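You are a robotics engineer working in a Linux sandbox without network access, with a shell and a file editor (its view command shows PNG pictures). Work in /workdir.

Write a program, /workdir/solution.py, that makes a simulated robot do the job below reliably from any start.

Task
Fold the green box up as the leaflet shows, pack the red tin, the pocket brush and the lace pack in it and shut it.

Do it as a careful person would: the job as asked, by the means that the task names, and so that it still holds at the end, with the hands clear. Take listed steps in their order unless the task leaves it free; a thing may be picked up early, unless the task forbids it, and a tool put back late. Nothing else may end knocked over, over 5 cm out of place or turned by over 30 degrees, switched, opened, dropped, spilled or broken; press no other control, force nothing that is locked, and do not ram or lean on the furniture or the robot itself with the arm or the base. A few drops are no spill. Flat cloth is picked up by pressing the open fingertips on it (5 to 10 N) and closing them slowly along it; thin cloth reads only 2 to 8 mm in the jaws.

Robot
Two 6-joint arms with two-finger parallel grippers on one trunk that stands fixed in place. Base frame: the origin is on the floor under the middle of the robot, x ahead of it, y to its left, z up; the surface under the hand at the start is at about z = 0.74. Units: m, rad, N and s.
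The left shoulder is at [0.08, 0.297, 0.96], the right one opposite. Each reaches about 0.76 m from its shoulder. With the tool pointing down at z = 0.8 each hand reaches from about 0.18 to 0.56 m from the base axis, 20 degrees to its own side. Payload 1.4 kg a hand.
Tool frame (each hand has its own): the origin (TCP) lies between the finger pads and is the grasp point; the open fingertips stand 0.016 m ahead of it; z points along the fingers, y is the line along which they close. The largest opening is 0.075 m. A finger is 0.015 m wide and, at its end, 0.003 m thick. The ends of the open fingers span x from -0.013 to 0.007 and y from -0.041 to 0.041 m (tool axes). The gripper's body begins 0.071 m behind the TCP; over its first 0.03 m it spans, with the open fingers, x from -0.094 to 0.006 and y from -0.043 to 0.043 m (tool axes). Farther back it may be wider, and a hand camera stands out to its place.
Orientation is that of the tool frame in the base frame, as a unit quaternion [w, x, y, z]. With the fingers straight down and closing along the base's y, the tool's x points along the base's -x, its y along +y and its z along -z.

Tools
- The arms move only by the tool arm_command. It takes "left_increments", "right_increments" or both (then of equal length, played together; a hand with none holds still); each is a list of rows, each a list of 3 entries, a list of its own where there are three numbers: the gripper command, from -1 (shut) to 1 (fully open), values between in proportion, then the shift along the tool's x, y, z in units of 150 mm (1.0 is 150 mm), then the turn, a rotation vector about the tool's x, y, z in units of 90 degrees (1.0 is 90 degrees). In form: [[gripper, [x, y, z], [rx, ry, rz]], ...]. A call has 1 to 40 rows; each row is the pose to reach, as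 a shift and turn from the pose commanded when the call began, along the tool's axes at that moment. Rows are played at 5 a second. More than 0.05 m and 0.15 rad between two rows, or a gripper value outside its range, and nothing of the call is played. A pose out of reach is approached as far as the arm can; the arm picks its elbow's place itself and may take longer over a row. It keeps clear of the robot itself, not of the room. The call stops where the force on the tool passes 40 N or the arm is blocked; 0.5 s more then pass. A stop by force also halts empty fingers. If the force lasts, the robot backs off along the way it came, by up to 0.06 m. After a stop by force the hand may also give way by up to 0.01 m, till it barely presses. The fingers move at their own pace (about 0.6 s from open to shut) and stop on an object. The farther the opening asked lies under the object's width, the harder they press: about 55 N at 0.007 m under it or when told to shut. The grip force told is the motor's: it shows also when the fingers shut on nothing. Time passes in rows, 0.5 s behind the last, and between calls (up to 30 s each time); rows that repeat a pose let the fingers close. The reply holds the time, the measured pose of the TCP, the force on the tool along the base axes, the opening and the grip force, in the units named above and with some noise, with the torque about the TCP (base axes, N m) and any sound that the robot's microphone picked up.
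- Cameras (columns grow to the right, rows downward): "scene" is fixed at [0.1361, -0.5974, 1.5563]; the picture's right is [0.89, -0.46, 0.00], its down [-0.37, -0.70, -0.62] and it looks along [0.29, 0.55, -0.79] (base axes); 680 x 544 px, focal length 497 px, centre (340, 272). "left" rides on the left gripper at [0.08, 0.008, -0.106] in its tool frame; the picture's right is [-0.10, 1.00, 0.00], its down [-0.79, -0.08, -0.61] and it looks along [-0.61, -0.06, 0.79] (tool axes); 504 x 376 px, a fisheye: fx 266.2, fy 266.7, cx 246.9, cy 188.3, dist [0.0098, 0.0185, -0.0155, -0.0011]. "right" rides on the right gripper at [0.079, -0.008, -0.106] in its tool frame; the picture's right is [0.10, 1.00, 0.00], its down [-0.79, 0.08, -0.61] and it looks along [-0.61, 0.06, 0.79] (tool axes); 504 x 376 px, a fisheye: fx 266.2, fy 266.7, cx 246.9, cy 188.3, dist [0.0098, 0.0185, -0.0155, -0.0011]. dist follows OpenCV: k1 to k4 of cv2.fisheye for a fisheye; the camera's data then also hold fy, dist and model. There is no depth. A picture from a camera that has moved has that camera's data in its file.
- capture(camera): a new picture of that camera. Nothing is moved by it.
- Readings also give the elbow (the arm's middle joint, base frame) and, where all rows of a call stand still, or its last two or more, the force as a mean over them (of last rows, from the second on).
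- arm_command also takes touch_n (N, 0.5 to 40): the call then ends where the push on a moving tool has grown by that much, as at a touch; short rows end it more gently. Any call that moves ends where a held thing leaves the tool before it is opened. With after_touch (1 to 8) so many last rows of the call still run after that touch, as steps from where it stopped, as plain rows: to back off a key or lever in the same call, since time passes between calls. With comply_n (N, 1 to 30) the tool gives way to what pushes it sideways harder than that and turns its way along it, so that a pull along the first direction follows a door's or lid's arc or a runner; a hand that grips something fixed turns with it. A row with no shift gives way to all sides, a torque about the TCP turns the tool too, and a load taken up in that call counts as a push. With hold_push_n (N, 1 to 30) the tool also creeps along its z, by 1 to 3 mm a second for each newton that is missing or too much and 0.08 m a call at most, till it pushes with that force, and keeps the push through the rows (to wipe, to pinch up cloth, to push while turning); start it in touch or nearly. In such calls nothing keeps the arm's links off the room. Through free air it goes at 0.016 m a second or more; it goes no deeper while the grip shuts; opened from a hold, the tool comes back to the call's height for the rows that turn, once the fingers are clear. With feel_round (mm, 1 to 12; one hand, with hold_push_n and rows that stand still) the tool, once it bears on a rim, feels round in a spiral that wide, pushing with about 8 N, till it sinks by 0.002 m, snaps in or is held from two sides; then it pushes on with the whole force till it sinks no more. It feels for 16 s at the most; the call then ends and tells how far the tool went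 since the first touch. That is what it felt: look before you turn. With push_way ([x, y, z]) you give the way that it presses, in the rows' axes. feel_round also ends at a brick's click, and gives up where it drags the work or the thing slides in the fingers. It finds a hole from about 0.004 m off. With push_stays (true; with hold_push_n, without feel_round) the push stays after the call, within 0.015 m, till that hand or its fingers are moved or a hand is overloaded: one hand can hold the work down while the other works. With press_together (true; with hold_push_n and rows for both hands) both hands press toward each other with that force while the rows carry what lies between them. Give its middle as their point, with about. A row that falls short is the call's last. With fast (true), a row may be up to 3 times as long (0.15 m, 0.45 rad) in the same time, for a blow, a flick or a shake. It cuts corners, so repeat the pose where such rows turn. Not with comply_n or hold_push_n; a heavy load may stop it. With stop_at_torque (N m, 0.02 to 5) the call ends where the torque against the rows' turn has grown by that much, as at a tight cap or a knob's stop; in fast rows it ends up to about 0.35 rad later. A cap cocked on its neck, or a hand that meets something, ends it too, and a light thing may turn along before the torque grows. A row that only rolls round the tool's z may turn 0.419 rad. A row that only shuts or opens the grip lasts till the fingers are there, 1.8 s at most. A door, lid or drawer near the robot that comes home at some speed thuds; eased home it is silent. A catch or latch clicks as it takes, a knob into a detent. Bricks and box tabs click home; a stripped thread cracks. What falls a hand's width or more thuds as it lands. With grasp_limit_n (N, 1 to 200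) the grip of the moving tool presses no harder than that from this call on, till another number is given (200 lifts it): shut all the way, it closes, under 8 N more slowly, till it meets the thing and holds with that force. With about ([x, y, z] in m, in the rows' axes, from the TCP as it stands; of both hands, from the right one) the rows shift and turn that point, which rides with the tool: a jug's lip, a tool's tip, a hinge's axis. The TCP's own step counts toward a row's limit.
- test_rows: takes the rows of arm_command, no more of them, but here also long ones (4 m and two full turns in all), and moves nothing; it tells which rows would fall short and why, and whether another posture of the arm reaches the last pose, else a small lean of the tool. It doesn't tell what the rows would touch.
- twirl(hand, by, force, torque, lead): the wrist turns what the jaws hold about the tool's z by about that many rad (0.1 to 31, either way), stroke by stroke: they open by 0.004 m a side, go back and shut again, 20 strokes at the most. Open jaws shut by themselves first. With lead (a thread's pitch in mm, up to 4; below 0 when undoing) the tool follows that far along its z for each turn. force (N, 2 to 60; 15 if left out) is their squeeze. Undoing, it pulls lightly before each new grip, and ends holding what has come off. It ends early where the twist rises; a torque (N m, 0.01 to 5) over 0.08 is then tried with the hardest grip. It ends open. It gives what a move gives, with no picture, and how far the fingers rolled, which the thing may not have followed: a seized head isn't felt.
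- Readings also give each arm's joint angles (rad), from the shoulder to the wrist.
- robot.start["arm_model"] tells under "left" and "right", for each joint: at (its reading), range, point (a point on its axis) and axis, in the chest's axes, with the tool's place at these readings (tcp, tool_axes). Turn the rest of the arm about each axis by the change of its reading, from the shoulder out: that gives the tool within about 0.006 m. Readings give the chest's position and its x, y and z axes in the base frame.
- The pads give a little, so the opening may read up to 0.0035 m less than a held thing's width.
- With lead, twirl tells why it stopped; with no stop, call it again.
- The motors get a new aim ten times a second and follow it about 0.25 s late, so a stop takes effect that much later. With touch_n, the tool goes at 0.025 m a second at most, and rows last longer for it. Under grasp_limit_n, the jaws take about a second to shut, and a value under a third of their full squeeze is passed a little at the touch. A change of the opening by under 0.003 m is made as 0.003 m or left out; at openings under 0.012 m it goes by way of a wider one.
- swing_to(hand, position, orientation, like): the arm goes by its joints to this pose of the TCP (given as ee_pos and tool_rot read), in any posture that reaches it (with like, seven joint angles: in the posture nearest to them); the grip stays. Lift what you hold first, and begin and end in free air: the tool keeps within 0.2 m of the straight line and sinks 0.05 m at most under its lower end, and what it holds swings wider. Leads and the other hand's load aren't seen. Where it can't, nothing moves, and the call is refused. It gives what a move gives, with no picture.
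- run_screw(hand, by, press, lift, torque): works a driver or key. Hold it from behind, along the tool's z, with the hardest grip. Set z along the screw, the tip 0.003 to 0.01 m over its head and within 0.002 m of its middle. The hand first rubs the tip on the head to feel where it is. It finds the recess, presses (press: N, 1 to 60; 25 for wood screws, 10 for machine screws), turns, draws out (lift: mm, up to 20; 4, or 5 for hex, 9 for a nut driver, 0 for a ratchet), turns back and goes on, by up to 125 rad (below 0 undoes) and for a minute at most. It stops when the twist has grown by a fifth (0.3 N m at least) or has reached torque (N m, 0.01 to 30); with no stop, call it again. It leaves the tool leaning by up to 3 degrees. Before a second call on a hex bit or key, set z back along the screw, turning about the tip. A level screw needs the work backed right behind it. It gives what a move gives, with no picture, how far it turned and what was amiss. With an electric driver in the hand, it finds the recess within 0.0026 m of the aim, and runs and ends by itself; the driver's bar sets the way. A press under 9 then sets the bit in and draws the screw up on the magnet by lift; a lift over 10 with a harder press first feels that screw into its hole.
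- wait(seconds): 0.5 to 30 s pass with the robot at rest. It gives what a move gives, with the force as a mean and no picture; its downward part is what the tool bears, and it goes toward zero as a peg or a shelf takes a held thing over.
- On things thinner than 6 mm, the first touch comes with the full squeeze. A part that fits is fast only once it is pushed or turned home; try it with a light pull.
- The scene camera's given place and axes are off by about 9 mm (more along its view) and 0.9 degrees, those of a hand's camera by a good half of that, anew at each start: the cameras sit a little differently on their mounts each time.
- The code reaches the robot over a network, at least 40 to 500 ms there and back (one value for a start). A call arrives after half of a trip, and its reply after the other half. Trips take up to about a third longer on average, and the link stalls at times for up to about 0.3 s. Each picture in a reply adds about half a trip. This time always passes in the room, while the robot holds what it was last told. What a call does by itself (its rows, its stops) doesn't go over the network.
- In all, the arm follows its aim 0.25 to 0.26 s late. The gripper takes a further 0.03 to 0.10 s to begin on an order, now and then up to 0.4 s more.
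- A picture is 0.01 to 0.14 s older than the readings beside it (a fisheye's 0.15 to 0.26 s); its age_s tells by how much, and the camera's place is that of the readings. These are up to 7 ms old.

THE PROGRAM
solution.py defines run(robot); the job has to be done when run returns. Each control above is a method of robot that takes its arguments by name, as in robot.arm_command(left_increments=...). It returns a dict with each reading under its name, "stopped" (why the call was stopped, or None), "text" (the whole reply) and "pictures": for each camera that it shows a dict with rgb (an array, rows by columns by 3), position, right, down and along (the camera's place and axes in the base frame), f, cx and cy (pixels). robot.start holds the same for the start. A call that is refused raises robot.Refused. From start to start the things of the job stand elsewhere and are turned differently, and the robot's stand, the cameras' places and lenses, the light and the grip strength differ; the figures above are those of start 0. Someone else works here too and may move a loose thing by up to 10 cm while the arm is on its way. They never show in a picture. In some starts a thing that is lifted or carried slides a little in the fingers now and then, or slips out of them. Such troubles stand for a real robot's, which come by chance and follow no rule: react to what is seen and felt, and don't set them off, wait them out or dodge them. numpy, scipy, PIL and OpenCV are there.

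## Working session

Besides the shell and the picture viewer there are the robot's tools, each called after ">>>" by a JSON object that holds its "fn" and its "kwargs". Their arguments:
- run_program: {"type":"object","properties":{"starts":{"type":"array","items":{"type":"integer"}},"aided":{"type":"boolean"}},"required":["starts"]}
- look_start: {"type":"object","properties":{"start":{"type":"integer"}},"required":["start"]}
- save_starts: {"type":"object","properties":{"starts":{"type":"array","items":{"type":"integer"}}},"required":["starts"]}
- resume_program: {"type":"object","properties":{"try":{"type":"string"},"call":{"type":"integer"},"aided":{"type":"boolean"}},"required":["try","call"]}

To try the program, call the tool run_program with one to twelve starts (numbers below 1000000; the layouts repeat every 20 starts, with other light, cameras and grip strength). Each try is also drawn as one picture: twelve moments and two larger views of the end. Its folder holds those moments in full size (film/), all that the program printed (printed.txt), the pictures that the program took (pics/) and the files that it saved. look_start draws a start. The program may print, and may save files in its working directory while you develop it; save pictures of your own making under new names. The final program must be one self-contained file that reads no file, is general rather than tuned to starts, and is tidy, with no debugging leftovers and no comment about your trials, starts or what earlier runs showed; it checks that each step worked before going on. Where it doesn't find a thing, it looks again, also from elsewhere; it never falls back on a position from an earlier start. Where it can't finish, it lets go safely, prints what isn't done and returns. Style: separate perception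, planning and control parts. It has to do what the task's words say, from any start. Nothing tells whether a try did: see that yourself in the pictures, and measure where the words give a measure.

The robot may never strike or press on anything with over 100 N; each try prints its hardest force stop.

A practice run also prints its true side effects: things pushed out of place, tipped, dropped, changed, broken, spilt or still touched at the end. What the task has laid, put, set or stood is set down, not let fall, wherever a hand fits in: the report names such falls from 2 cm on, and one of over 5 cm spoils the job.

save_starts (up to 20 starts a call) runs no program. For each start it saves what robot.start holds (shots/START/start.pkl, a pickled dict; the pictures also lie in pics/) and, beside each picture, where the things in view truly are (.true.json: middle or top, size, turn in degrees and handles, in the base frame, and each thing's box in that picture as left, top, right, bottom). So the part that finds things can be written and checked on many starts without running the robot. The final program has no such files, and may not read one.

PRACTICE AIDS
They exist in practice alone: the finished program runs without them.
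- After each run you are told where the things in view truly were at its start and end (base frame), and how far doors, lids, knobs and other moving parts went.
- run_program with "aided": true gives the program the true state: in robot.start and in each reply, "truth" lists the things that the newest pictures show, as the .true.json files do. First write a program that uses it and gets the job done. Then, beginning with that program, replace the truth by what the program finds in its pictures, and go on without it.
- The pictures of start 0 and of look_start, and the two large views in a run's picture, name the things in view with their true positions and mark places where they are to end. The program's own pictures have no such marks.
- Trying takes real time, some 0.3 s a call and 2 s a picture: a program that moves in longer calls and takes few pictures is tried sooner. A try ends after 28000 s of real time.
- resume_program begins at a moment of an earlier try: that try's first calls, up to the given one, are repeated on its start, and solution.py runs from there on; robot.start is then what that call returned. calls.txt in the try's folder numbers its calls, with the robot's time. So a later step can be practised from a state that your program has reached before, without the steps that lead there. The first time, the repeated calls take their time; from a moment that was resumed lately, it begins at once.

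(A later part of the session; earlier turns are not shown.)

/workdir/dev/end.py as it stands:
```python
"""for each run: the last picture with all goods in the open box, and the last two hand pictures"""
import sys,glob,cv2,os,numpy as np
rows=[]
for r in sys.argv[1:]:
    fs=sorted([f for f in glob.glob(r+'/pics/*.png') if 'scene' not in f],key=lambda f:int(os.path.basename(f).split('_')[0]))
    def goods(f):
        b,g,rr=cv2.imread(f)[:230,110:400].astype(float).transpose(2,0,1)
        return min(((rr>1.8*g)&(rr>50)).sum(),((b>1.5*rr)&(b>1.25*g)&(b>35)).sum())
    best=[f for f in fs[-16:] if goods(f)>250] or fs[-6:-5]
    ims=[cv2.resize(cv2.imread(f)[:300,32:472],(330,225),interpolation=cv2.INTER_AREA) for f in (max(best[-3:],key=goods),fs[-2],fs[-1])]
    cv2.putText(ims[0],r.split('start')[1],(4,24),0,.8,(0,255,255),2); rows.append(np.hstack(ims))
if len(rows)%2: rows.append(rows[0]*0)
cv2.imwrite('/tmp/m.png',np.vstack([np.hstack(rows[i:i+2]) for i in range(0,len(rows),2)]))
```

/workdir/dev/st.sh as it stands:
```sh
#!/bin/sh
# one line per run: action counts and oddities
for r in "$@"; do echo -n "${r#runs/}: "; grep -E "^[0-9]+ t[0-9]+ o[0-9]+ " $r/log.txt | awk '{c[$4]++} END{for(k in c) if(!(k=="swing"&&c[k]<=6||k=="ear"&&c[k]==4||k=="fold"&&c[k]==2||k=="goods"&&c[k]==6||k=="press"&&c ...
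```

>>> {"fn": "run_program", "kwargs": {"starts": [180,182,186,193,194,196,197,198,189,192,199,187], "aided": true}}

```text
start 180: the program ran to its end; ended at 1976 s after 935 calls; force stops 1, the hardest at 40 N; side effects: none; picture: runs/098_start180/film.png
truly, at the start (base frame, m): green box middle [0.463, -0.124, 0.741], turned 157.0 degrees; red tin middle [0.522, 0.193, 0.757], turned 31.0 degrees; green box inside top [0.462, -0.125, 0.743], turned 157.0 degrees; pocket brush middle [0.478, 0.266, 0.758], turned 31.0 degrees; lace pack middle [0.437, 0.335, 0.756], turned 31.0 degrees; green box right side middle [0.351, -0.077, 0.741], turned to -0.0 degrees (shut 90.0, open 0.0); green box right back ear middle [0.31, -0.176, 0.741], turned to 0.0 degrees (shut 90.0, open 0.0); green box right front ear middle [0.393, 0.022, 0.741], turned to -0.0 degrees (shut 90.0, open 0.0); goods board middle [0.483, 0.258, 0.744], turned 31.0 degrees; green box right lid wing middle [0.277, -0.284, 0.741], turned to 0.0 degrees (shut 90.0, open 0.0); green box back wall middle [0.42, -0.226, 0.741], turned to -0.0 degrees (shut 90.0, open 0.0); green box front wall middle [0.506, -0.021, 0.741], turned to -0.0 degrees (shut 90.0, open 0.0); green box wall top middle [0.518, 0.008, 0.741], turned to -0.0 degrees (shut 90.0, open 0.0); green box lid middle [0.379, -0.323, 0.741], turned to 0.0 degrees (shut 90.0, open 0.0); green box inner wall middle [0.53, 0.038, 0.741], turned to -0.0 degrees (shut 90.0, open 0.0); green box left side middle [0.574, -0.17, 0.741], turned to 0.0 degrees (shut 90.0, open 0.0)
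truly, at the end (base frame, m): green box middle [0.375, -0.135, 0.741], turned -175.0 degrees; goods board middle [0.483, 0.258, 0.744], turned 31.0 degrees
truly, parts that move: green box right side turns from 90 (shut) to 0 (open) degrees: -0 at the start, -0 to 158.8 on the way, 90 at the end; green box right back ear turns from 90 (shut) to 0 (open) degrees: 0 at the start, -66 to 149.3 on the way, 89.5 at the end; green box right front ear turns from 90 (shut) to 0 (open) degrees: -0 at the start, -65.7 to 151.1 on the way, 89.6 at the end; green box right lid wing turns from 90 (shut) to 0 (open) degrees: 0 at the start, 0 to 159.9 on the way, 94.6 at the end; green box back wall turns from 90 (shut) to 0 (open) degrees: -0 at the start, -0.2 to 90.4 on the way, 88 at the end; green box front wall turns from 90 (shut) to 0 (open) degrees: -0 at the start, -1.7 to 90.5 on the way, 89.6 at the end; green box wall top turns from 90 (shut) to 0 (open) degrees: -0 at the start, -3.9 to 98.1 on the way, 94.4 at the end; green box lid turns from 90 (shut) to 0 (open) degrees: 0 at the start, -0.5 to 94.5 on the way, 94.5 at the end
END fr90 ri94 in85 ba88 li94 fl85 s+90 fe+90 be+90 w+95 s-90 fe-90 be-90 w-93

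start 182: the program ran to its end; ended at 1962 s after 947 calls; force stops 0; side effects: none; picture: runs/098_start182/film.png
truly, at the start (base frame, m): green box middle [0.414, -0.163, 0.741], turned 143.0 degrees; red tin middle [0.558, 0.245, 0.757], turned 114.0 degrees; green box inside top [0.413, -0.164, 0.743], turned 143.0 degrees; pocket brush middle [0.48, 0.21, 0.758], turned 114.0 degrees; lace pack middle [0.407, 0.178, 0.756], turned 114.0 degrees; green box right side middle [0.318, -0.09, 0.741], turned to -0.0 degrees (shut 90.0, open 0.0); green box right back ear middle [0.253, -0.175, 0.741], turned to 0.0 degrees (shut 90.0, open 0.0); green box back wall middle [0.347, -0.251, 0.741], turned to -0.0 degrees (shut 90.0, open 0.0); green box right front ear middle [0.384, -0.004, 0.741], turned to -0.0 degrees (shut 90.0, open 0.0); green box front wall middle [0.481, -0.075, 0.741], turned to -0.0 degrees (shut 90.0, open 0.0); green box right lid wing middle [0.193, -0.271, 0.741], turned to 0.0 degrees (shut 90.0, open 0.0); green box wall top middle [0.501, -0.049, 0.741], turned to -0.0 degrees (shut 90.0, open 0.0); green box lid middle [0.282, -0.335, 0.741], turned to 0.0 degrees (shut 90.0, open 0.0); green box left side middle [0.51, -0.236, 0.741], turned to 0.0 degrees (shut 90.0, open 0.0); green box inner wall middle [0.52, -0.024, 0.741], turned to -0.0 degrees (shut 90.0, open 0.0); green box left back ear middle [0.444, -0.322, 0.741], turned to 0.0 degrees (shut 90.0, open 0.0)
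truly, at the end (base frame, m): green box middle [0.398, -0.096, 0.741], turned -175.0 degrees; green box inside top [0.398, -0.098, 0.743], turned -175.0 degrees; green box right back ear middle [0.343, -0.18, 0.77], turned to 89.5 degrees (shut 90.0, open 0.0)
truly, parts that move: green box right side turns from 90 (shut) to 0 (open) degrees: -0 at the start, -0 to 154.4 on the way, 90.1 at the end; green box right back ear turns from 90 (shut) to 0 (open) degrees: 0 at the start, -51.2 to 151.6 on the way, 89.5 at the end; green box back wall turns from 90 (shut) to 0 (open) degrees: -0 at the start, -0.3 to 90.4 on the way, 87.8 at the end; green box right front ear turns from 90 (shut) to 0 (open) degrees: -0 at the start, -50.9 to 151.2 on the way, 89.6 at the end; green box front wall turns from 90 (shut) to 0 (open) degrees: -0 at the start, -0.5 to 90.5 on the way, 89.5 at the end; green box right lid wing turns from 90 (shut) to 0 (open) degrees: 0 at the start, 0 to 159.9 on the way, 94.5 at the end; green box wall top turns from 90 (shut) to 0 (open) degrees: -0 at the start, -0.3 to 97.1 on the way, 94 at the end; green box lid turns from 90 (shut) to 0 (open) degrees: 0 at the start, -0.5 to 92.3 on the way, 92.3 at the end
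END fr90 ri94 in85 ba88 li92 fl88 s+90 fe+90 be+90 w+94 s-90 fe-90 be-90 w-93

start 186: the program ran to its end; ended at 2142 s after 974 calls; force stops 0; side effects: none; picture: runs/098_start186/film.png
truly, at the start (base frame, m): green box middle [0.394, -0.192, 0.741], turned -4.0 degrees; red tin middle [0.239, 0.274, 0.757], turned -96.0 degrees; green box inside top [0.395, -0.19, 0.743], turned -4.0 degrees; pocket brush middle [0.323, 0.265, 0.758], turned -96.0 degrees; lace pack middle [0.403, 0.256, 0.756], turned -96.0 degrees; goods board middle [0.313, 0.266, 0.744], turned -96.0 degrees; green box left back ear middle [0.281, -0.077, 0.741], turned to 0.0 degrees (shut 90.0, open 0.0); green box back wall middle [0.401, -0.082, 0.741], turned to -0.0 degrees (shut 90.0, open 0.0); green box left side middle [0.274, -0.185, 0.741], turned to -0.0 degrees (shut 90.0, open 0.0); green box left lid wing middle [0.299, 0.034, 0.741], turned to 0.0 degrees (shut 90.0, open 0.0); green box lid middle [0.408, 0.024, 0.741], turned to 0.0 degrees (shut 90.0, open 0.0); green box lid flap middle [0.414, 0.124, 0.741], turned to 0.0 degrees (shut 90.0, open 0.0); green box right back ear middle [0.521, -0.092, 0.741], turned to 0.0 degrees (shut 90.0, open 0.0); green box left front ear middle [0.267, -0.292, 0.741], turned to -0.0 degrees (shut 90.0, open 0.0); green box right lid wing middle [0.517, 0.02, 0.741], turned to 0.0 degrees (shut 90.0, open 0.0); green box right side middle [0.515, -0.2, 0.741], turned to -0.0 degrees (shut 90.0, open 0.0)
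truly, at the end (base frame, m): goods board middle [0.313, 0.266, 0.744], turned -96.0 degrees; green box back wall middle [0.412, 0.171, 0.771], turned to 87.7 degrees (shut 90.0, open 0.0); green box left lid wing middle [0.31, 0.111, 0.78], turned to 88.3 degrees (shut 90.0, open 0.0); green box left side middle [0.306, 0.109, 0.771], turned to 89.9 degrees (shut 90.0, open 0.0); green box lid middle [0.397, 0.097, 0.802], turned to 90.2 degrees (shut 90.0, open 0.0)
truly, parts that move: green box left back ear turns from 90 (shut) to 0 (open) degrees: 0 at the start, -36.6 to 150.8 on the way, 89.5 at the end; green box back wall turns from 90 (shut) to 0 (open) degrees: -0 at the start, -1.9 to 90.4 on the way, 87.7 at the end; green box left side turns from 90 (shut) to 0 (open) degrees: -0 at the start, -0 to 150.4 on the way, 89.9 at the end; green box left lid wing turns from 90 (shut) to 0 (open) degrees: 0 at the start, 0 to 158.9 on the way, 88.3 at the end; green box lid turns from 90 (shut) to 0 (open) degrees: 0 at the start, -1.3 to 90.2 on the way, 90.2 at the end; green box lid flap turns from 90 (shut) to 0 (open) degrees: 0 at the start, 0 to 123.2 on the way, 89.3 at the end; green box right back ear turns from 90 (shut) to 0 (open) degrees: 0 at the start, -27.8 to 151.2 on the way, 89.5 at the end; green box left front ear turns from 90 (shut) to 0 (open) degrees: -0 at the start, -36.2 to 151 on the way, 89.6 at the end
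END fr90 ri90 in89 ba88 li90 fl89 s+91 fe+90 be+90 w+94 s-90 fe-90 be-90 w-88

start 193: the program ran to its end; ended at 1967 s after 944 calls; force stops 0; side effects: none; picture: runs/098_start193/film.png
truly, at the start (base frame, m): green box middle [0.419, -0.118, 0.741], turned -178.0 degrees; red tin middle [0.454, 0.15, 0.757], turned -89.0 degrees; green box inside top [0.419, -0.12, 0.743], turned -178.0 degrees; pocket brush middle [0.539, 0.151, 0.758], turned -89.0 degrees; lace pack middle [0.619, 0.152, 0.756], turned -89.0 degrees; green box right side middle [0.299, -0.123, 0.741], turned to -0.0 degrees (shut 90.0, open 0.0); green box right front ear middle [0.294, -0.016, 0.741], turned to -0.0 degrees (shut 90.0, open 0.0); green box front wall middle [0.414, -0.007, 0.741], turned to -0.0 degrees (shut 90.0, open 0.0); green box right back ear middle [0.303, -0.231, 0.741], turned to 0.0 degrees (shut 90.0, open 0.0); green box wall top middle [0.413, 0.025, 0.741], turned to -0.0 degrees (shut 90.0, open 0.0); green box back wall middle [0.424, -0.229, 0.741], turned to -0.0 degrees (shut 90.0, open 0.0); green box inner wall middle [0.412, 0.057, 0.741], turned to -0.0 degrees (shut 90.0, open 0.0); green box left side middle [0.54, -0.113, 0.741], turned to 0.0 degrees (shut 90.0, open 0.0); green box left front ear middle [0.535, -0.005, 0.741], turned to -0.0 degrees (shut 90.0, open 0.0); green box right lid wing middle [0.319, -0.342, 0.741], turned to 0.0 degrees (shut 90.0, open 0.0); green box left back ear middle [0.544, -0.22, 0.741], turned to 0.0 degrees (shut 90.0, open 0.0)
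truly, at the end (base frame, m): 
truly, parts that move: green box right side turns from 90 (shut) to 0 (open) degrees: -0 at the start, -0 to 157.9 on the way, 90.1 at the end; green box right front ear turns from 90 (shut) to 0 (open) degrees: -0 at the start, -62.7 to 151.1 on the way, 89.6 at the end; green box front wall turns from 90 (shut) to 0 (open) degrees: -0 at the start, -1.6 to 90.6 on the way, 89.5 at the end; green box right back ear turns from 90 (shut) to 0 (open) degrees: 0 at the start, -63 to 151.4 on the way, 89.5 at the end; green box wall top turns from 90 (shut) to 0 (open) degrees: -0 at the start, -0.3 to 97.7 on the way, 94 at the end; green box back wall turns from 90 (shut) to 0 (open) degrees: -0 at the start, -0.3 to 90.4 on the way, 88 at the end; green box inner wall turns from 90 (shut) to 0 (open) degrees: -0 at the start, -0 to 109 on the way, 85.3 at the end; green box left side turns from 90 (shut) to 0 (open) degrees: 0 at the start, 0 to 149.7 on the way, 90 at the end
END fr90 ri94 in85 ba88 li94 fl86 s+90 fe+90 be+90 w+93 s-90 fe-90 be-90 w-92

start 194: the program ran to its end; ended at 2367 s after 1000 calls; force stops 0; side effects: none; picture: runs/098_start194/film.png
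truly, at the start (base frame, m): green box middle [0.362, -0.159, 0.741], turned 175.0 degrees; red tin middle [0.261, 0.217, 0.757], turned -117.0 degrees; green box inside top [0.362, -0.161, 0.743], turned 175.0 degrees; pocket brush middle [0.337, 0.178, 0.758], turned -117.0 degrees; lace pack middle [0.408, 0.142, 0.756], turned -117.0 degrees; green box right side middle [0.242, -0.148, 0.741], turned to -0.0 degrees (shut 90.0, open 0.0); green box right front ear middle [0.252, -0.041, 0.741], turned to -0.0 degrees (shut 90.0, open 0.0); goods board middle [0.328, 0.183, 0.744], turned -117.0 degrees; green box front wall middle [0.373, -0.049, 0.741], turned to -0.0 degrees (shut 90.0, open 0.0); green box right back ear middle [0.232, -0.255, 0.741], turned to 0.0 degrees (shut 90.0, open 0.0); green box wall top middle [0.376, -0.017, 0.741], turned to -0.0 degrees (shut 90.0, open 0.0); green box back wall middle [0.352, -0.269, 0.741], turned to -0.0 degrees (shut 90.0, open 0.0); green box inner wall middle [0.379, 0.015, 0.741], turned to -0.0 degrees (shut 90.0, open 0.0); green box left side middle [0.482, -0.171, 0.741], turned to 0.0 degrees (shut 90.0, open 0.0); green box left front ear middle [0.492, -0.063, 0.741], turned to -0.0 degrees (shut 90.0, open 0.0); green box left back ear middle [0.472, -0.278, 0.741], turned to 0.0 degrees (shut 90.0, open 0.0)
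truly, at the end (base frame, m): green box middle [0.395, -0.079, 0.741], turned -168.0 degrees; goods board middle [0.328, 0.183, 0.744], turned -117.0 degrees
truly, parts that move: green box right side turns from 90 (shut) to 0 (open) degrees: -0 at the start, -0 to 158.1 on the way, 90 at the end; green box right front ear turns from 90 (shut) to 0 (open) degrees: -0 at the start, -63.1 to 150.6 on the way, 89.6 at the end; green box front wall turns from 90 (shut) to 0 (open) degrees: -0 at the start, -2.1 to 90.6 on the way, 89.5 at the end; green box right back ear turns from 90 (shut) to 0 (open) degrees: 0 at the start, -63.4 to 150.6 on the way, 89.5 at the end; green box wall top turns from 90 (shut) to 0 (open) degrees: -0 at the start, -4.6 to 98 on the way, 94.3 at the end; green box back wall turns from 90 (shut) to 0 (open) degrees: -0 at the start, -1.2 to 90.4 on the way, 87.8 at the end; green box inner wall turns from 90 (shut) to 0 (open) degrees: -0 at the start, -0 to 110.2 on the way, 85 at the end; green box left side turns from 90 (shut) to 0 (open) degrees: 0 at the start, 0 to 151.7 on the way, 90.1 at the end
END fr90 ri94 in85 ba88 li92 fl88 s+90 fe+90 be+90 w+94 s-90 fe-90 be-90 w-94

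start 196: the program ran to its end; ended at 1948 s after 938 calls; force stops 0; side effects: none; picture: runs/098_start196/film.png
truly, at the start (base frame, m): green box middle [0.397, -0.063, 0.741], turned -143.0 degrees; red tin middle [0.366, 0.227, 0.757], turned -99.0 degrees; green box inside top [0.398, -0.064, 0.743], turned -143.0 degrees; pocket brush middle [0.45, 0.213, 0.758], turned -99.0 degrees; lace pack middle [0.529, 0.2, 0.756], turned -99.0 degrees; green box right front ear middle [0.236, -0.051, 0.741], turned to -0.0 degrees (shut 90.0, open 0.0); green box front wall middle [0.33, 0.025, 0.741], turned to -0.0 degrees (shut 90.0, open 0.0); green box wall top middle [0.31, 0.051, 0.741], turned to -0.0 degrees (shut 90.0, open 0.0); green box right side middle [0.301, -0.136, 0.741], turned to -0.0 degrees (shut 90.0, open 0.0); green box inner wall middle [0.291, 0.076, 0.741], turned to 0.0 degrees (shut 90.0, open 0.0); goods board middle [0.44, 0.214, 0.744], turned -99.0 degrees; green box left front ear middle [0.427, 0.096, 0.741], turned to -0.0 degrees (shut 90.0, open 0.0); green box right back ear middle [0.367, -0.222, 0.741], turned to 0.0 degrees (shut 90.0, open 0.0); green box left side middle [0.493, 0.01, 0.741], turned to -0.0 degrees (shut 90.0, open 0.0); green box back wall middle [0.465, -0.151, 0.741], turned to -0.0 degrees (shut 90.0, open 0.0); green box left back ear middle [0.558, -0.075, 0.741], turned to 0.0 degrees (shut 90.0, open 0.0)
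truly, at the end (base frame, m): green box middle [0.384, -0.103, 0.741], turned -174.0 degrees; goods board middle [0.44, 0.214, 0.744], turned -99.0 degrees
truly, parts that move: green box right front ear turns from 90 (shut) to 0 (open) degrees: -0 at the start, -63.7 to 150.8 on the way, 89.6 at the end; green box front wall turns from 90 (shut) to 0 (open) degrees: -0 at the start, -2.5 to 90.5 on the way, 89.5 at the end; green box wall top turns from 90 (shut) to 0 (open) degrees: -0 at the start, -5.1 to 96.9 on the way, 94 at the end; green box right side turns from 90 (shut) to 0 (open) degrees: -0 at the start, -0 to 158.3 on the way, 90 at the end; green box inner wall turns from 90 (shut) to 0 (open) degrees: 0 at the start, 0 to 110.5 on the way, 85.3 at the end; green box left front ear turns from 90 (shut) to 0 (open) degrees: -0 at the start, -70.6 to 151.7 on the way, 89.6 at the end; green box right back ear turns from 90 (shut) to 0 (open) degrees: 0 at the start, -63.9 to 151 on the way, 89.5 at the end; green box left side turns from 90 (shut) to 0 (open) degrees: -0 at the start, -0 to 160.3 on the way, 91.3 at the end
END fr90 ri94 in85 ba88 li92 fl88 s+90 fe+90 be+90 w+95 s-91 fe-90 be-90 w-93

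start 197: the program ran to its end; ended at 1966 s after 978 calls; force stops 0; side effects: none; picture: runs/098_start197/film.png
truly, at the start (base frame, m): green box middle [0.404, -0.183, 0.741], turned 153.0 degrees; red tin middle [0.671, 0.175, 0.757], turned 103.0 degrees; green box inside top [0.404, -0.185, 0.743], turned 153.0 degrees; pocket brush middle [0.588, 0.155, 0.758], turned 103.0 degrees; lace pack middle [0.51, 0.137, 0.756], turned 103.0 degrees; green box right side middle [0.297, -0.127, 0.741], turned to -0.0 degrees (shut 90.0, open 0.0); green box back wall middle [0.353, -0.281, 0.741], turned to -0.0 degrees (shut 90.0, open 0.0); green box right back ear middle [0.248, -0.223, 0.741], turned to 0.0 degrees (shut 90.0, open 0.0); green box front wall middle [0.455, -0.085, 0.741], turned to -0.0 degrees (shut 90.0, open 0.0); green box right front ear middle [0.347, -0.032, 0.741], turned to -0.0 degrees (shut 90.0, open 0.0); green box left side middle [0.511, -0.239, 0.741], turned to -0.0 degrees (shut 90.0, open 0.0); green box lid middle [0.304, -0.375, 0.741], turned to -0.0 degrees (shut 90.0, open 0.0); green box left back ear middle [0.462, -0.334, 0.741], turned to 0.0 degrees (shut 90.0, open 0.0); green box right lid wing middle [0.206, -0.328, 0.741], turned to 0.0 degrees (shut 90.0, open 0.0); green box wall top middle [0.47, -0.056, 0.741], turned to -0.0 degrees (shut 90.0, open 0.0); green box inner wall middle [0.485, -0.028, 0.741], turned to -0.0 degrees (shut 90.0, open 0.0)
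truly, at the end (base frame, m): green box middle [0.383, -0.094, 0.741], turned -173.0 degrees
truly, parts that move: green box right side turns from 90 (shut) to 0 (open) degrees: -0 at the start, -0 to 157.7 on the way, 90 at the end; green box back wall turns from 90 (shut) to 0 (open) degrees: -0 at the start, -0.4 to 90.4 on the way, 87.8 at the end; green box right back ear turns from 90 (shut) to 0 (open) degrees: 0 at the start, -61.9 to 150.7 on the way, 89.5 at the end; green box front wall turns from 90 (shut) to 0 (open) degrees: -0 at the start, -1.5 to 90.5 on the way, 89.5 at the end; green box right front ear turns from 90 (shut) to 0 (open) degrees: -0 at the start, -61.7 to 151.5 on the way, 89.6 at the end; green box left side turns from 90 (shut) to 0 (open) degrees: -0 at the start, -0 to 155.4 on the way, 90.5 at the end; green box lid turns from 90 (shut) to 0 (open) degrees: -0 at the start, -0.6 to 91.7 on the way, 91.7 at the end; green box left back ear turns from 90 (shut) to 0 (open) degrees: 0 at the start, -54.1 to 151.2 on the way, 89.5 at the end
END fr90 ri94 in85 ba88 li92 fl88 s+90 fe+90 be+90 w+93 s-90 fe-90 be-90 w-93

start 198: the program ran to its end; ended at 2223 s after 965 calls; force stops 0; side effects: none; picture: runs/098_start198/film.png
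truly, at the start (base frame, m): green box middle [0.302, -0.256, 0.741], turned 143.0 degrees; red tin middle [0.457, 0.129, 0.757], turned 98.0 degrees; green box inside top [0.301, -0.257, 0.743], turned 143.0 degrees; pocket brush middle [0.372, 0.117, 0.758], turned 98.0 degrees; lace pack middle [0.293, 0.106, 0.756], turned 98.0 degrees; green box front wall middle [0.369, -0.168, 0.741], turned to -0.0 degrees (shut 90.0, open 0.0); green box wall top middle [0.389, -0.143, 0.741], turned to -0.0 degrees (shut 90.0, open 0.0); green box inner wall middle [0.408, -0.117, 0.741], turned to -0.0 degrees (shut 90.0, open 0.0); green box right front ear middle [0.272, -0.097, 0.741], turned to -0.0 degrees (shut 90.0, open 0.0); green box left front ear middle [0.463, -0.244, 0.741], turned to -0.0 degrees (shut 90.0, open 0.0); goods board middle [0.382, 0.119, 0.744], turned 98.0 degrees; green box right side middle [0.206, -0.183, 0.741], turned to 0.0 degrees (shut 90.0, open 0.0); green box left side middle [0.398, -0.33, 0.741], turned to -0.0 degrees (shut 90.0, open 0.0); green box back wall middle [0.234, -0.344, 0.741], turned to -0.0 degrees (shut 90.0, open 0.0); green box right back ear middle [0.141, -0.268, 0.741], turned to 0.0 degrees (shut 90.0, open 0.0); green box left back ear middle [0.332, -0.415, 0.741], turned to 0.0 degrees (shut 90.0, open 0.0)
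truly, at the end (base frame, m): goods board middle [0.382, 0.119, 0.744], turned 98.0 degrees
truly, parts that move: green box front wall turns from 90 (shut) to 0 (open) degrees: -0 at the start, -1.3 to 90.5 on the way, 89.5 at the end; green box wall top turns from 90 (shut) to 0 (open) degrees: -0 at the start, -0.5 to 97.6 on the way, 93.9 at the end; green box inner wall turns from 90 (shut) to 0 (open) degrees: -0 at the start, -0 to 110.3 on the way, 85.4 at the end; green box right front ear turns from 90 (shut) to 0 (open) degrees: -0 at the start, -45.1 to 151 on the way, 89.6 at the end; green box left front ear turns from 90 (shut) to 0 (open) degrees: -0 at the start, -43.9 to 151.1 on the way, 89.6 at the end; green box right side turns from 90 (shut) to 0 (open) degrees: 0 at the start, 0 to 152.8 on the way, 89.7 at the end; green box left side turns from 90 (shut) to 0 (open) degrees: -0 at the start, -0 to 152.5 on the way, 90.1 at the end; green box back wall turns from 90 (shut) to 0 (open) degrees: -0 at the start, -0.3 to 90.4 on the way, 87.8 at the end
END fr90 ri94 in85 ba88 li92 fl88 s+90 fe+90 be+90 w+96 s-90 fe-90 be-90 w-95

start 189: the program ran to its end; ended at 1937 s after 949 calls; force stops 0; side effects: none; picture: runs/098_start189/film.png
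truly, at the start (base frame, m): green box middle [0.337, -0.175, 0.741], turned 155.0 degrees; red tin middle [0.486, 0.283, 0.757], turned 175.0 degrees; green box inside top [0.337, -0.177, 0.743], turned 155.0 degrees; pocket brush middle [0.478, 0.198, 0.758], turned 175.0 degrees; lace pack middle [0.471, 0.119, 0.756], turned 175.0 degrees; green box front wall middle [0.385, -0.075, 0.741], turned to -0.0 degrees (shut 90.0, open 0.0); green box left side middle [0.446, -0.227, 0.741], turned to -0.0 degrees (shut 90.0, open 0.0); green box wall top middle [0.399, -0.046, 0.741], turned to -0.0 degrees (shut 90.0, open 0.0); green box right side middle [0.229, -0.123, 0.741], turned to -0.0 degrees (shut 90.0, open 0.0); green box back wall middle [0.29, -0.275, 0.741], turned to -0.0 degrees (shut 90.0, open 0.0); green box left front ear middle [0.493, -0.13, 0.741], turned to -0.0 degrees (shut 90.0, open 0.0); green box inner wall middle [0.413, -0.017, 0.741], turned to -0.0 degrees (shut 90.0, open 0.0); green box right front ear middle [0.275, -0.026, 0.741], turned to -0.0 degrees (shut 90.0, open 0.0); green box left back ear middle [0.4, -0.324, 0.741], turned to 0.0 degrees (shut 90.0, open 0.0); green box right back ear middle [0.182, -0.221, 0.741], turned to 0.0 degrees (shut 90.0, open 0.0); green box lid middle [0.244, -0.371, 0.741], turned to 0.0 degrees (shut 90.0, open 0.0)
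truly, at the end (base frame, m): green box middle [0.386, -0.103, 0.741], turned -175.0 degrees; goods board middle [0.479, 0.208, 0.744], turned 175.0 degrees
truly, parts that move: green box front wall turns from 90 (shut) to 0 (open) degrees: -0 at the start, -1.4 to 90.5 on the way, 89.5 at the end; green box left side turns from 90 (shut) to 0 (open) degrees: -0 at the start, -0 to 153.1 on the way, 90.6 at the end; green box wall top turns from 90 (shut) to 0 (open) degrees: -0 at the start, -3.8 to 98.1 on the way, 94.1 at the end; green box right side turns from 90 (shut) to 0 (open) degrees: -0 at the start, -0 to 159.1 on the way, 89.8 at the end; green box back wall turns from 90 (shut) to 0 (open) degrees: -0 at the start, -0.4 to 90.4 on the way, 87.8 at the end; green box left front ear turns from 90 (shut) to 0 (open) degrees: -0 at the start, -46.1 to 151.4 on the way, 89.6 at the end; green box inner wall turns from 90 (shut) to 0 (open) degrees: -0 at the start, -0 to 110.6 on the way, 85.1 at the end; green box right front ear turns from 90 (shut) to 0 (open) degrees: -0 at the start, -66.4 to 150.3 on the way, 89.6 at the end
END fr90 ri94 in85 ba88 li92 fl88 s+90 fe+90 be+90 w+96 s-91 fe-90 be-90 w-94

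start 192: the program ran to its end; ended at 2126 s after 985 calls; force stops 0; side effects: none; picture: runs/098_start192/film.png
truly, at the start (base frame, m): green box middle [0.47, -0.167, 0.741], turned 164.0 degrees; red tin middle [0.423, 0.208, 0.757], turned -118.0 degrees; green box inside top [0.469, -0.169, 0.743], turned 164.0 degrees; pocket brush middle [0.497, 0.167, 0.758], turned -118.0 degrees; lace pack middle [0.568, 0.129, 0.756], turned -118.0 degrees; green box right side middle [0.354, -0.134, 0.741], turned to -0.0 degrees (shut 90.0, open 0.0); green box right back ear middle [0.324, -0.238, 0.741], turned to 0.0 degrees (shut 90.0, open 0.0); green box right front ear middle [0.383, -0.031, 0.741], turned to -0.0 degrees (shut 90.0, open 0.0); green box back wall middle [0.439, -0.274, 0.741], turned to -0.0 degrees (shut 90.0, open 0.0); green box front wall middle [0.5, -0.06, 0.741], turned to -0.0 degrees (shut 90.0, open 0.0); green box right lid wing middle [0.304, -0.348, 0.741], turned to 0.0 degrees (shut 90.0, open 0.0); green box wall top middle [0.509, -0.029, 0.741], turned to -0.0 degrees (shut 90.0, open 0.0); green box inner wall middle [0.517, 0.001, 0.741], turned to -0.0 degrees (shut 90.0, open 0.0); green box lid middle [0.411, -0.375, 0.741], turned to 0.0 degrees (shut 90.0, open 0.0); green box left side middle [0.586, -0.2, 0.741], turned to 0.0 degrees (shut 90.0, open 0.0); green box left back ear middle [0.556, -0.303, 0.741], turned to 0.0 degrees (shut 90.0, open 0.0)
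truly, at the end (base frame, m): green box middle [0.385, -0.105, 0.741], turned -175.0 degrees
truly, parts that move: green box right side turns from 90 (shut) to 0 (open) degrees: -0 at the start, -0 to 157.1 on the way, 89.9 at the end; green box right back ear turns from 90 (shut) to 0 (open) degrees: 0 at the start, -60.2 to 150.8 on the way, 89.5 at the end; green box right front ear turns from 90 (shut) to 0 (open) degrees: -0 at the start, -59.9 to 151 on the way, 89.6 at the end; green box back wall turns from 90 (shut) to 0 (open) degrees: -0 at the start, -0.7 to 90.4 on the way, 87.8 at the end; green box front wall turns from 90 (shut) to 0 (open) degrees: -0 at the start, -1.7 to 90.5 on the way, 89.5 at the end; green box right lid wing turns from 90 (shut) to 0 (open) degrees: 0 at the start, 0 to 155.8 on the way, 92.3 at the end; green box wall top turns from 90 (shut) to 0 (open) degrees: -0 at the start, -4 to 98.1 on the way, 94.1 at the end; green box inner wall turns from 90 (shut) to 0 (open) degrees: -0 at the start, -0 to 110.2 on the way, 85.2 at the end
END fr90 ri94 in85 ba88 li92 fl88 s+90 fe+90 be+90 w+92 s-90 fe-90 be-90 w-93

start 199: the program ran to its end; ended at 2430 s after 1073 calls; force stops 0; side effects: none; picture: runs/098_start199/film.png
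truly, at the start (base frame, m): green box middle [0.313, -0.161, 0.741], turned -167.0 degrees; red tin middle [0.386, 0.136, 0.757], turned 92.0 degrees; green box inside top [0.313, -0.163, 0.743], turned -167.0 degrees; pocket brush middle [0.301, 0.133, 0.758], turned 92.0 degrees; lace pack middle [0.221, 0.131, 0.756], turned 92.0 degrees; goods board middle [0.311, 0.134, 0.744], turned 92.0 degrees; green box front wall middle [0.289, -0.053, 0.741], turned to -0.0 degrees (shut 90.0, open 0.0); green box wall top middle [0.282, -0.021, 0.741], turned to -0.0 degrees (shut 90.0, open 0.0); green box left side middle [0.431, -0.135, 0.741], turned to 0.0 degrees (shut 90.0, open 0.0); green box inner wall middle [0.275, 0.01, 0.741], turned to -0.0 degrees (shut 90.0, open 0.0); green box left front ear middle [0.407, -0.03, 0.741], turned to -0.0 degrees (shut 90.0, open 0.0); green box right side middle [0.195, -0.187, 0.741], turned to -0.0 degrees (shut 90.0, open 0.0); green box right front ear middle [0.172, -0.082, 0.741], turned to -0.0 degrees (shut 90.0, open 0.0); green box back wall middle [0.337, -0.269, 0.741], turned to -0.0 degrees (shut 90.0, open 0.0); green box left back ear middle [0.454, -0.24, 0.741], turned to 0.0 degrees (shut 90.0, open 0.0); green box right back ear middle [0.219, -0.292, 0.741], turned to 0.0 degrees (shut 90.0, open 0.0)
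truly, at the end (base frame, m): green box middle [0.384, -0.112, 0.741], turned -176.0 degrees; goods board middle [0.311, 0.133, 0.744], turned 92.0 degrees
truly, parts that move: green box front wall turns from 90 (shut) to 0 (open) degrees: -0 at the start, -2 to 90.5 on the way, 89.5 at the end; green box wall top turns from 90 (shut) to 0 (open) degrees: -0 at the start, -4.5 to 97.6 on the way, 93.8 at the end; green box left side turns from 90 (shut) to 0 (open) degrees: 0 at the start, 0 to 159.9 on the way, 90.5 at the end; green box inner wall turns from 90 (shut) to 0 (open) degrees: -0 at the start, -0 to 109.4 on the way, 85.5 at the end; green box left front ear turns from 90 (shut) to 0 (open) degrees: -0 at the start, -69.5 to 151.6 on the way, 89.6 at the end; green box right side turns from 90 (shut) to 0 (open) degrees: -0 at the start, -0 to 158.5 on the way, 90.2 at the end; green box right front ear turns from 90 (shut) to 0 (open) degrees: -0 at the start, -64.5 to 151 on the way, 89.6 at the end; green box back wall turns from 90 (shut) to 0 (open) degrees: -0 at the start, -1.6 to 90.4 on the way, 87.8 at the end
END fr90 ri94 in86 ba88 li92 fl88 s+90 fe+90 be+90 w+94 s-90 fe-90 be-90 w-95

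start 187: the program ran to its end; ended at 1972 s after 925 calls; force stops 0; side effects: none; picture: runs/098_start187/film.png
truly, at the start (base frame, m): green box middle [0.417, -0.069, 0.741], turned 163.0 degrees; red tin middle [0.513, 0.316, 0.757], turned -138.0 degrees; green box inside top [0.416, -0.07, 0.743], turned 163.0 degrees; pocket brush middle [0.57, 0.253, 0.758], turned -138.0 degrees; lace pack middle [0.623, 0.193, 0.756], turned -138.0 degrees; green box right side middle [0.301, -0.034, 0.741], turned to -0.0 degrees (shut 90.0, open 0.0); green box right back ear middle [0.271, -0.137, 0.741], turned to 0.0 degrees (shut 90.0, open 0.0); green box right front ear middle [0.332, 0.069, 0.741], turned to -0.0 degrees (shut 90.0, open 0.0); green box back wall middle [0.385, -0.175, 0.741], turned to -0.0 degrees (shut 90.0, open 0.0); green box front wall middle [0.449, 0.037, 0.741], turned to -0.0 degrees (shut 90.0, open 0.0); green box right lid wing middle [0.249, -0.248, 0.741], turned to 0.0 degrees (shut 90.0, open 0.0); green box wall top middle [0.458, 0.068, 0.741], turned to -0.0 degrees (shut 90.0, open 0.0); green box lid middle [0.355, -0.276, 0.741], turned to 0.0 degrees (shut 90.0, open 0.0); green box inner wall middle [0.467, 0.099, 0.741], turned to -0.0 degrees (shut 90.0, open 0.0); green box left side middle [0.532, -0.103, 0.741], turned to 0.0 degrees (shut 90.0, open 0.0); green box left back ear middle [0.501, -0.207, 0.741], turned to 0.0 degrees (shut 90.0, open 0.0)
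truly, at the end (base frame, m): green box middle [0.383, -0.146, 0.741], turned 173.0 degrees
truly, parts that move: green box right side turns from 90 (shut) to 0 (open) degrees: -0 at the start, -0 to 151.6 on the way, 90.3 at the end; green box right back ear turns from 90 (shut) to 0 (open) degrees: 0 at the start, -41.4 to 151.3 on the way, 89.5 at the end; green box right front ear turns from 90 (shut) to 0 (open) degrees: -0 at the start, -41.1 to 151 on the way, 89.6 at the end; green box back wall turns from 90 (shut) to 0 (open) degrees: -0 at the start, -1 to 90.4 on the way, 87.8 at the end; green box front wall turns from 90 (shut) to 0 (open) degrees: -0 at the start, -1.1 to 90.5 on the way, 89.5 at the end; green box right lid wing turns from 90 (shut) to 0 (open) degrees: 0 at the start, 0 to 156.9 on the way, 93.2 at the end; green box wall top turns from 90 (shut) to 0 (open) degrees: -0 at the start, -3.2 to 97.9 on the way, 89.9 at the end; green box lid turns from 90 (shut) to 0 (open) degrees: 0 at the start, -0.6 to 91.4 on the way, 91.4 at the end
END fr90 ri90 in89 ba88 li91 fl88 s+90 fe+90 be+90 w+93 s-89 fe-90 be-90 w-94
```

```bash
cd /workdir; sh dev/st.sh runs/098_*; python3 dev/end.py runs/098_*; grep -h "force\|blocked" runs/098_start180/log.txt | head; for r in runs/098_*; do grep -h "goods" $r/log.txt | awk 'NR%2==0{printf "%s | ", substr($0,index($0,"["))}'; echo; done
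```

```text
098_start180: drag7 pry7   ! 910 arm_command stopped in row 11 (right hand): the force on the tool passed its limit at 40 N (the readings are fro;  stopped right stopped in row 11 (right hand): the forc [0. 0. 0.];
098_start182: drag7 swing7 pry7 
098_start186: drag9 pry7 lift2 
098_start187: drag7 pry8 
098_start189: drag9 pry7 866 t1792 o84 drag r r1.00 p0.00#0 ~MOVED: w+97 | v3 0.59 at (395,-103,177) d [-1  1] -0.3;
098_start192: drag8 swing7 pry8 
098_start193: drag7 pry7 goods7 
098_start194: drag9 pry8 
098_start196: drag5 pry9 
098_start197: drag7 pry8 goods7 
098_start198: drag11 pry6 
098_start199: drag14 pry8 goods7   item drift None;991 t2274 o100 drag r r1.00 p0.00#0 ~MOVED: w+98 w-100 | v3 0.63 at (385,-100,177) d [0 2] -0.0;
  ! 910 arm_command stopped in row 11 (right hand): the force on the tool passed its limit at 40 N (the readings are from after the stop); the commanded pose is now the measured one
[-43.8   7.1   9. ] 0 | [29.3 32.  10.5] 0 | [ 27.5 -20.5   8.5] 0 | 
[-44.2   7.8   9. ] 0 | [27.  31.  10.5] 0 | [ 25.5 -22.7   8.5] 0 | 
[47.   6.3  9. ] 0 | [-29.8  37.5  10.5] 0 | [-29.1 -20.    8.5] 0 | 
[-48.7   4.7   9. ] 0 | [24.8 29.9 10.5] 0 | [ 22.8 -23.1   8.5] 0 | 
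[-46.2   4.5   9. ] 0 | [29.2 34.1 10.5] 0 | [ 27.8 -20.5   8.5] 0 | 
[-43.1   5.8   9. ] 0 | [28.4 33.6 10.5] 0 | [ 25.  -24.7   8.5] 0 | 
[-42.3   4.8   9. ] 0 | [27.6 31.6 10.5] 0 | [-190.6 -265.7   16.5] 0 | 
[-45.5   8.6   9. ] 0 | [27.3 30.  10.5] 0 | [ 27.9 -22.3   8.5] 0 | 
[-46.4   5.8   9. ] 0 | [29.7 33.3 10.5] 0 | [ 30.7 -21.1   8.5] 0 | 
[-239.1 -296.2   17. ] 0 | [-190.1 -266.6   18.5] 0 | [-116.7 -240.2   16.5] 0 | 
[-45.7   9.7   9. ] 0 | [29.5 34.2 10.5] 0 | [ 26.7 -19.1   8.5] 0 | 
[-47.9   4.6   9. ] 0 | [26.7 30.  10.5] 0 | [ 102.  -225.5   16.5] 0 | 
```

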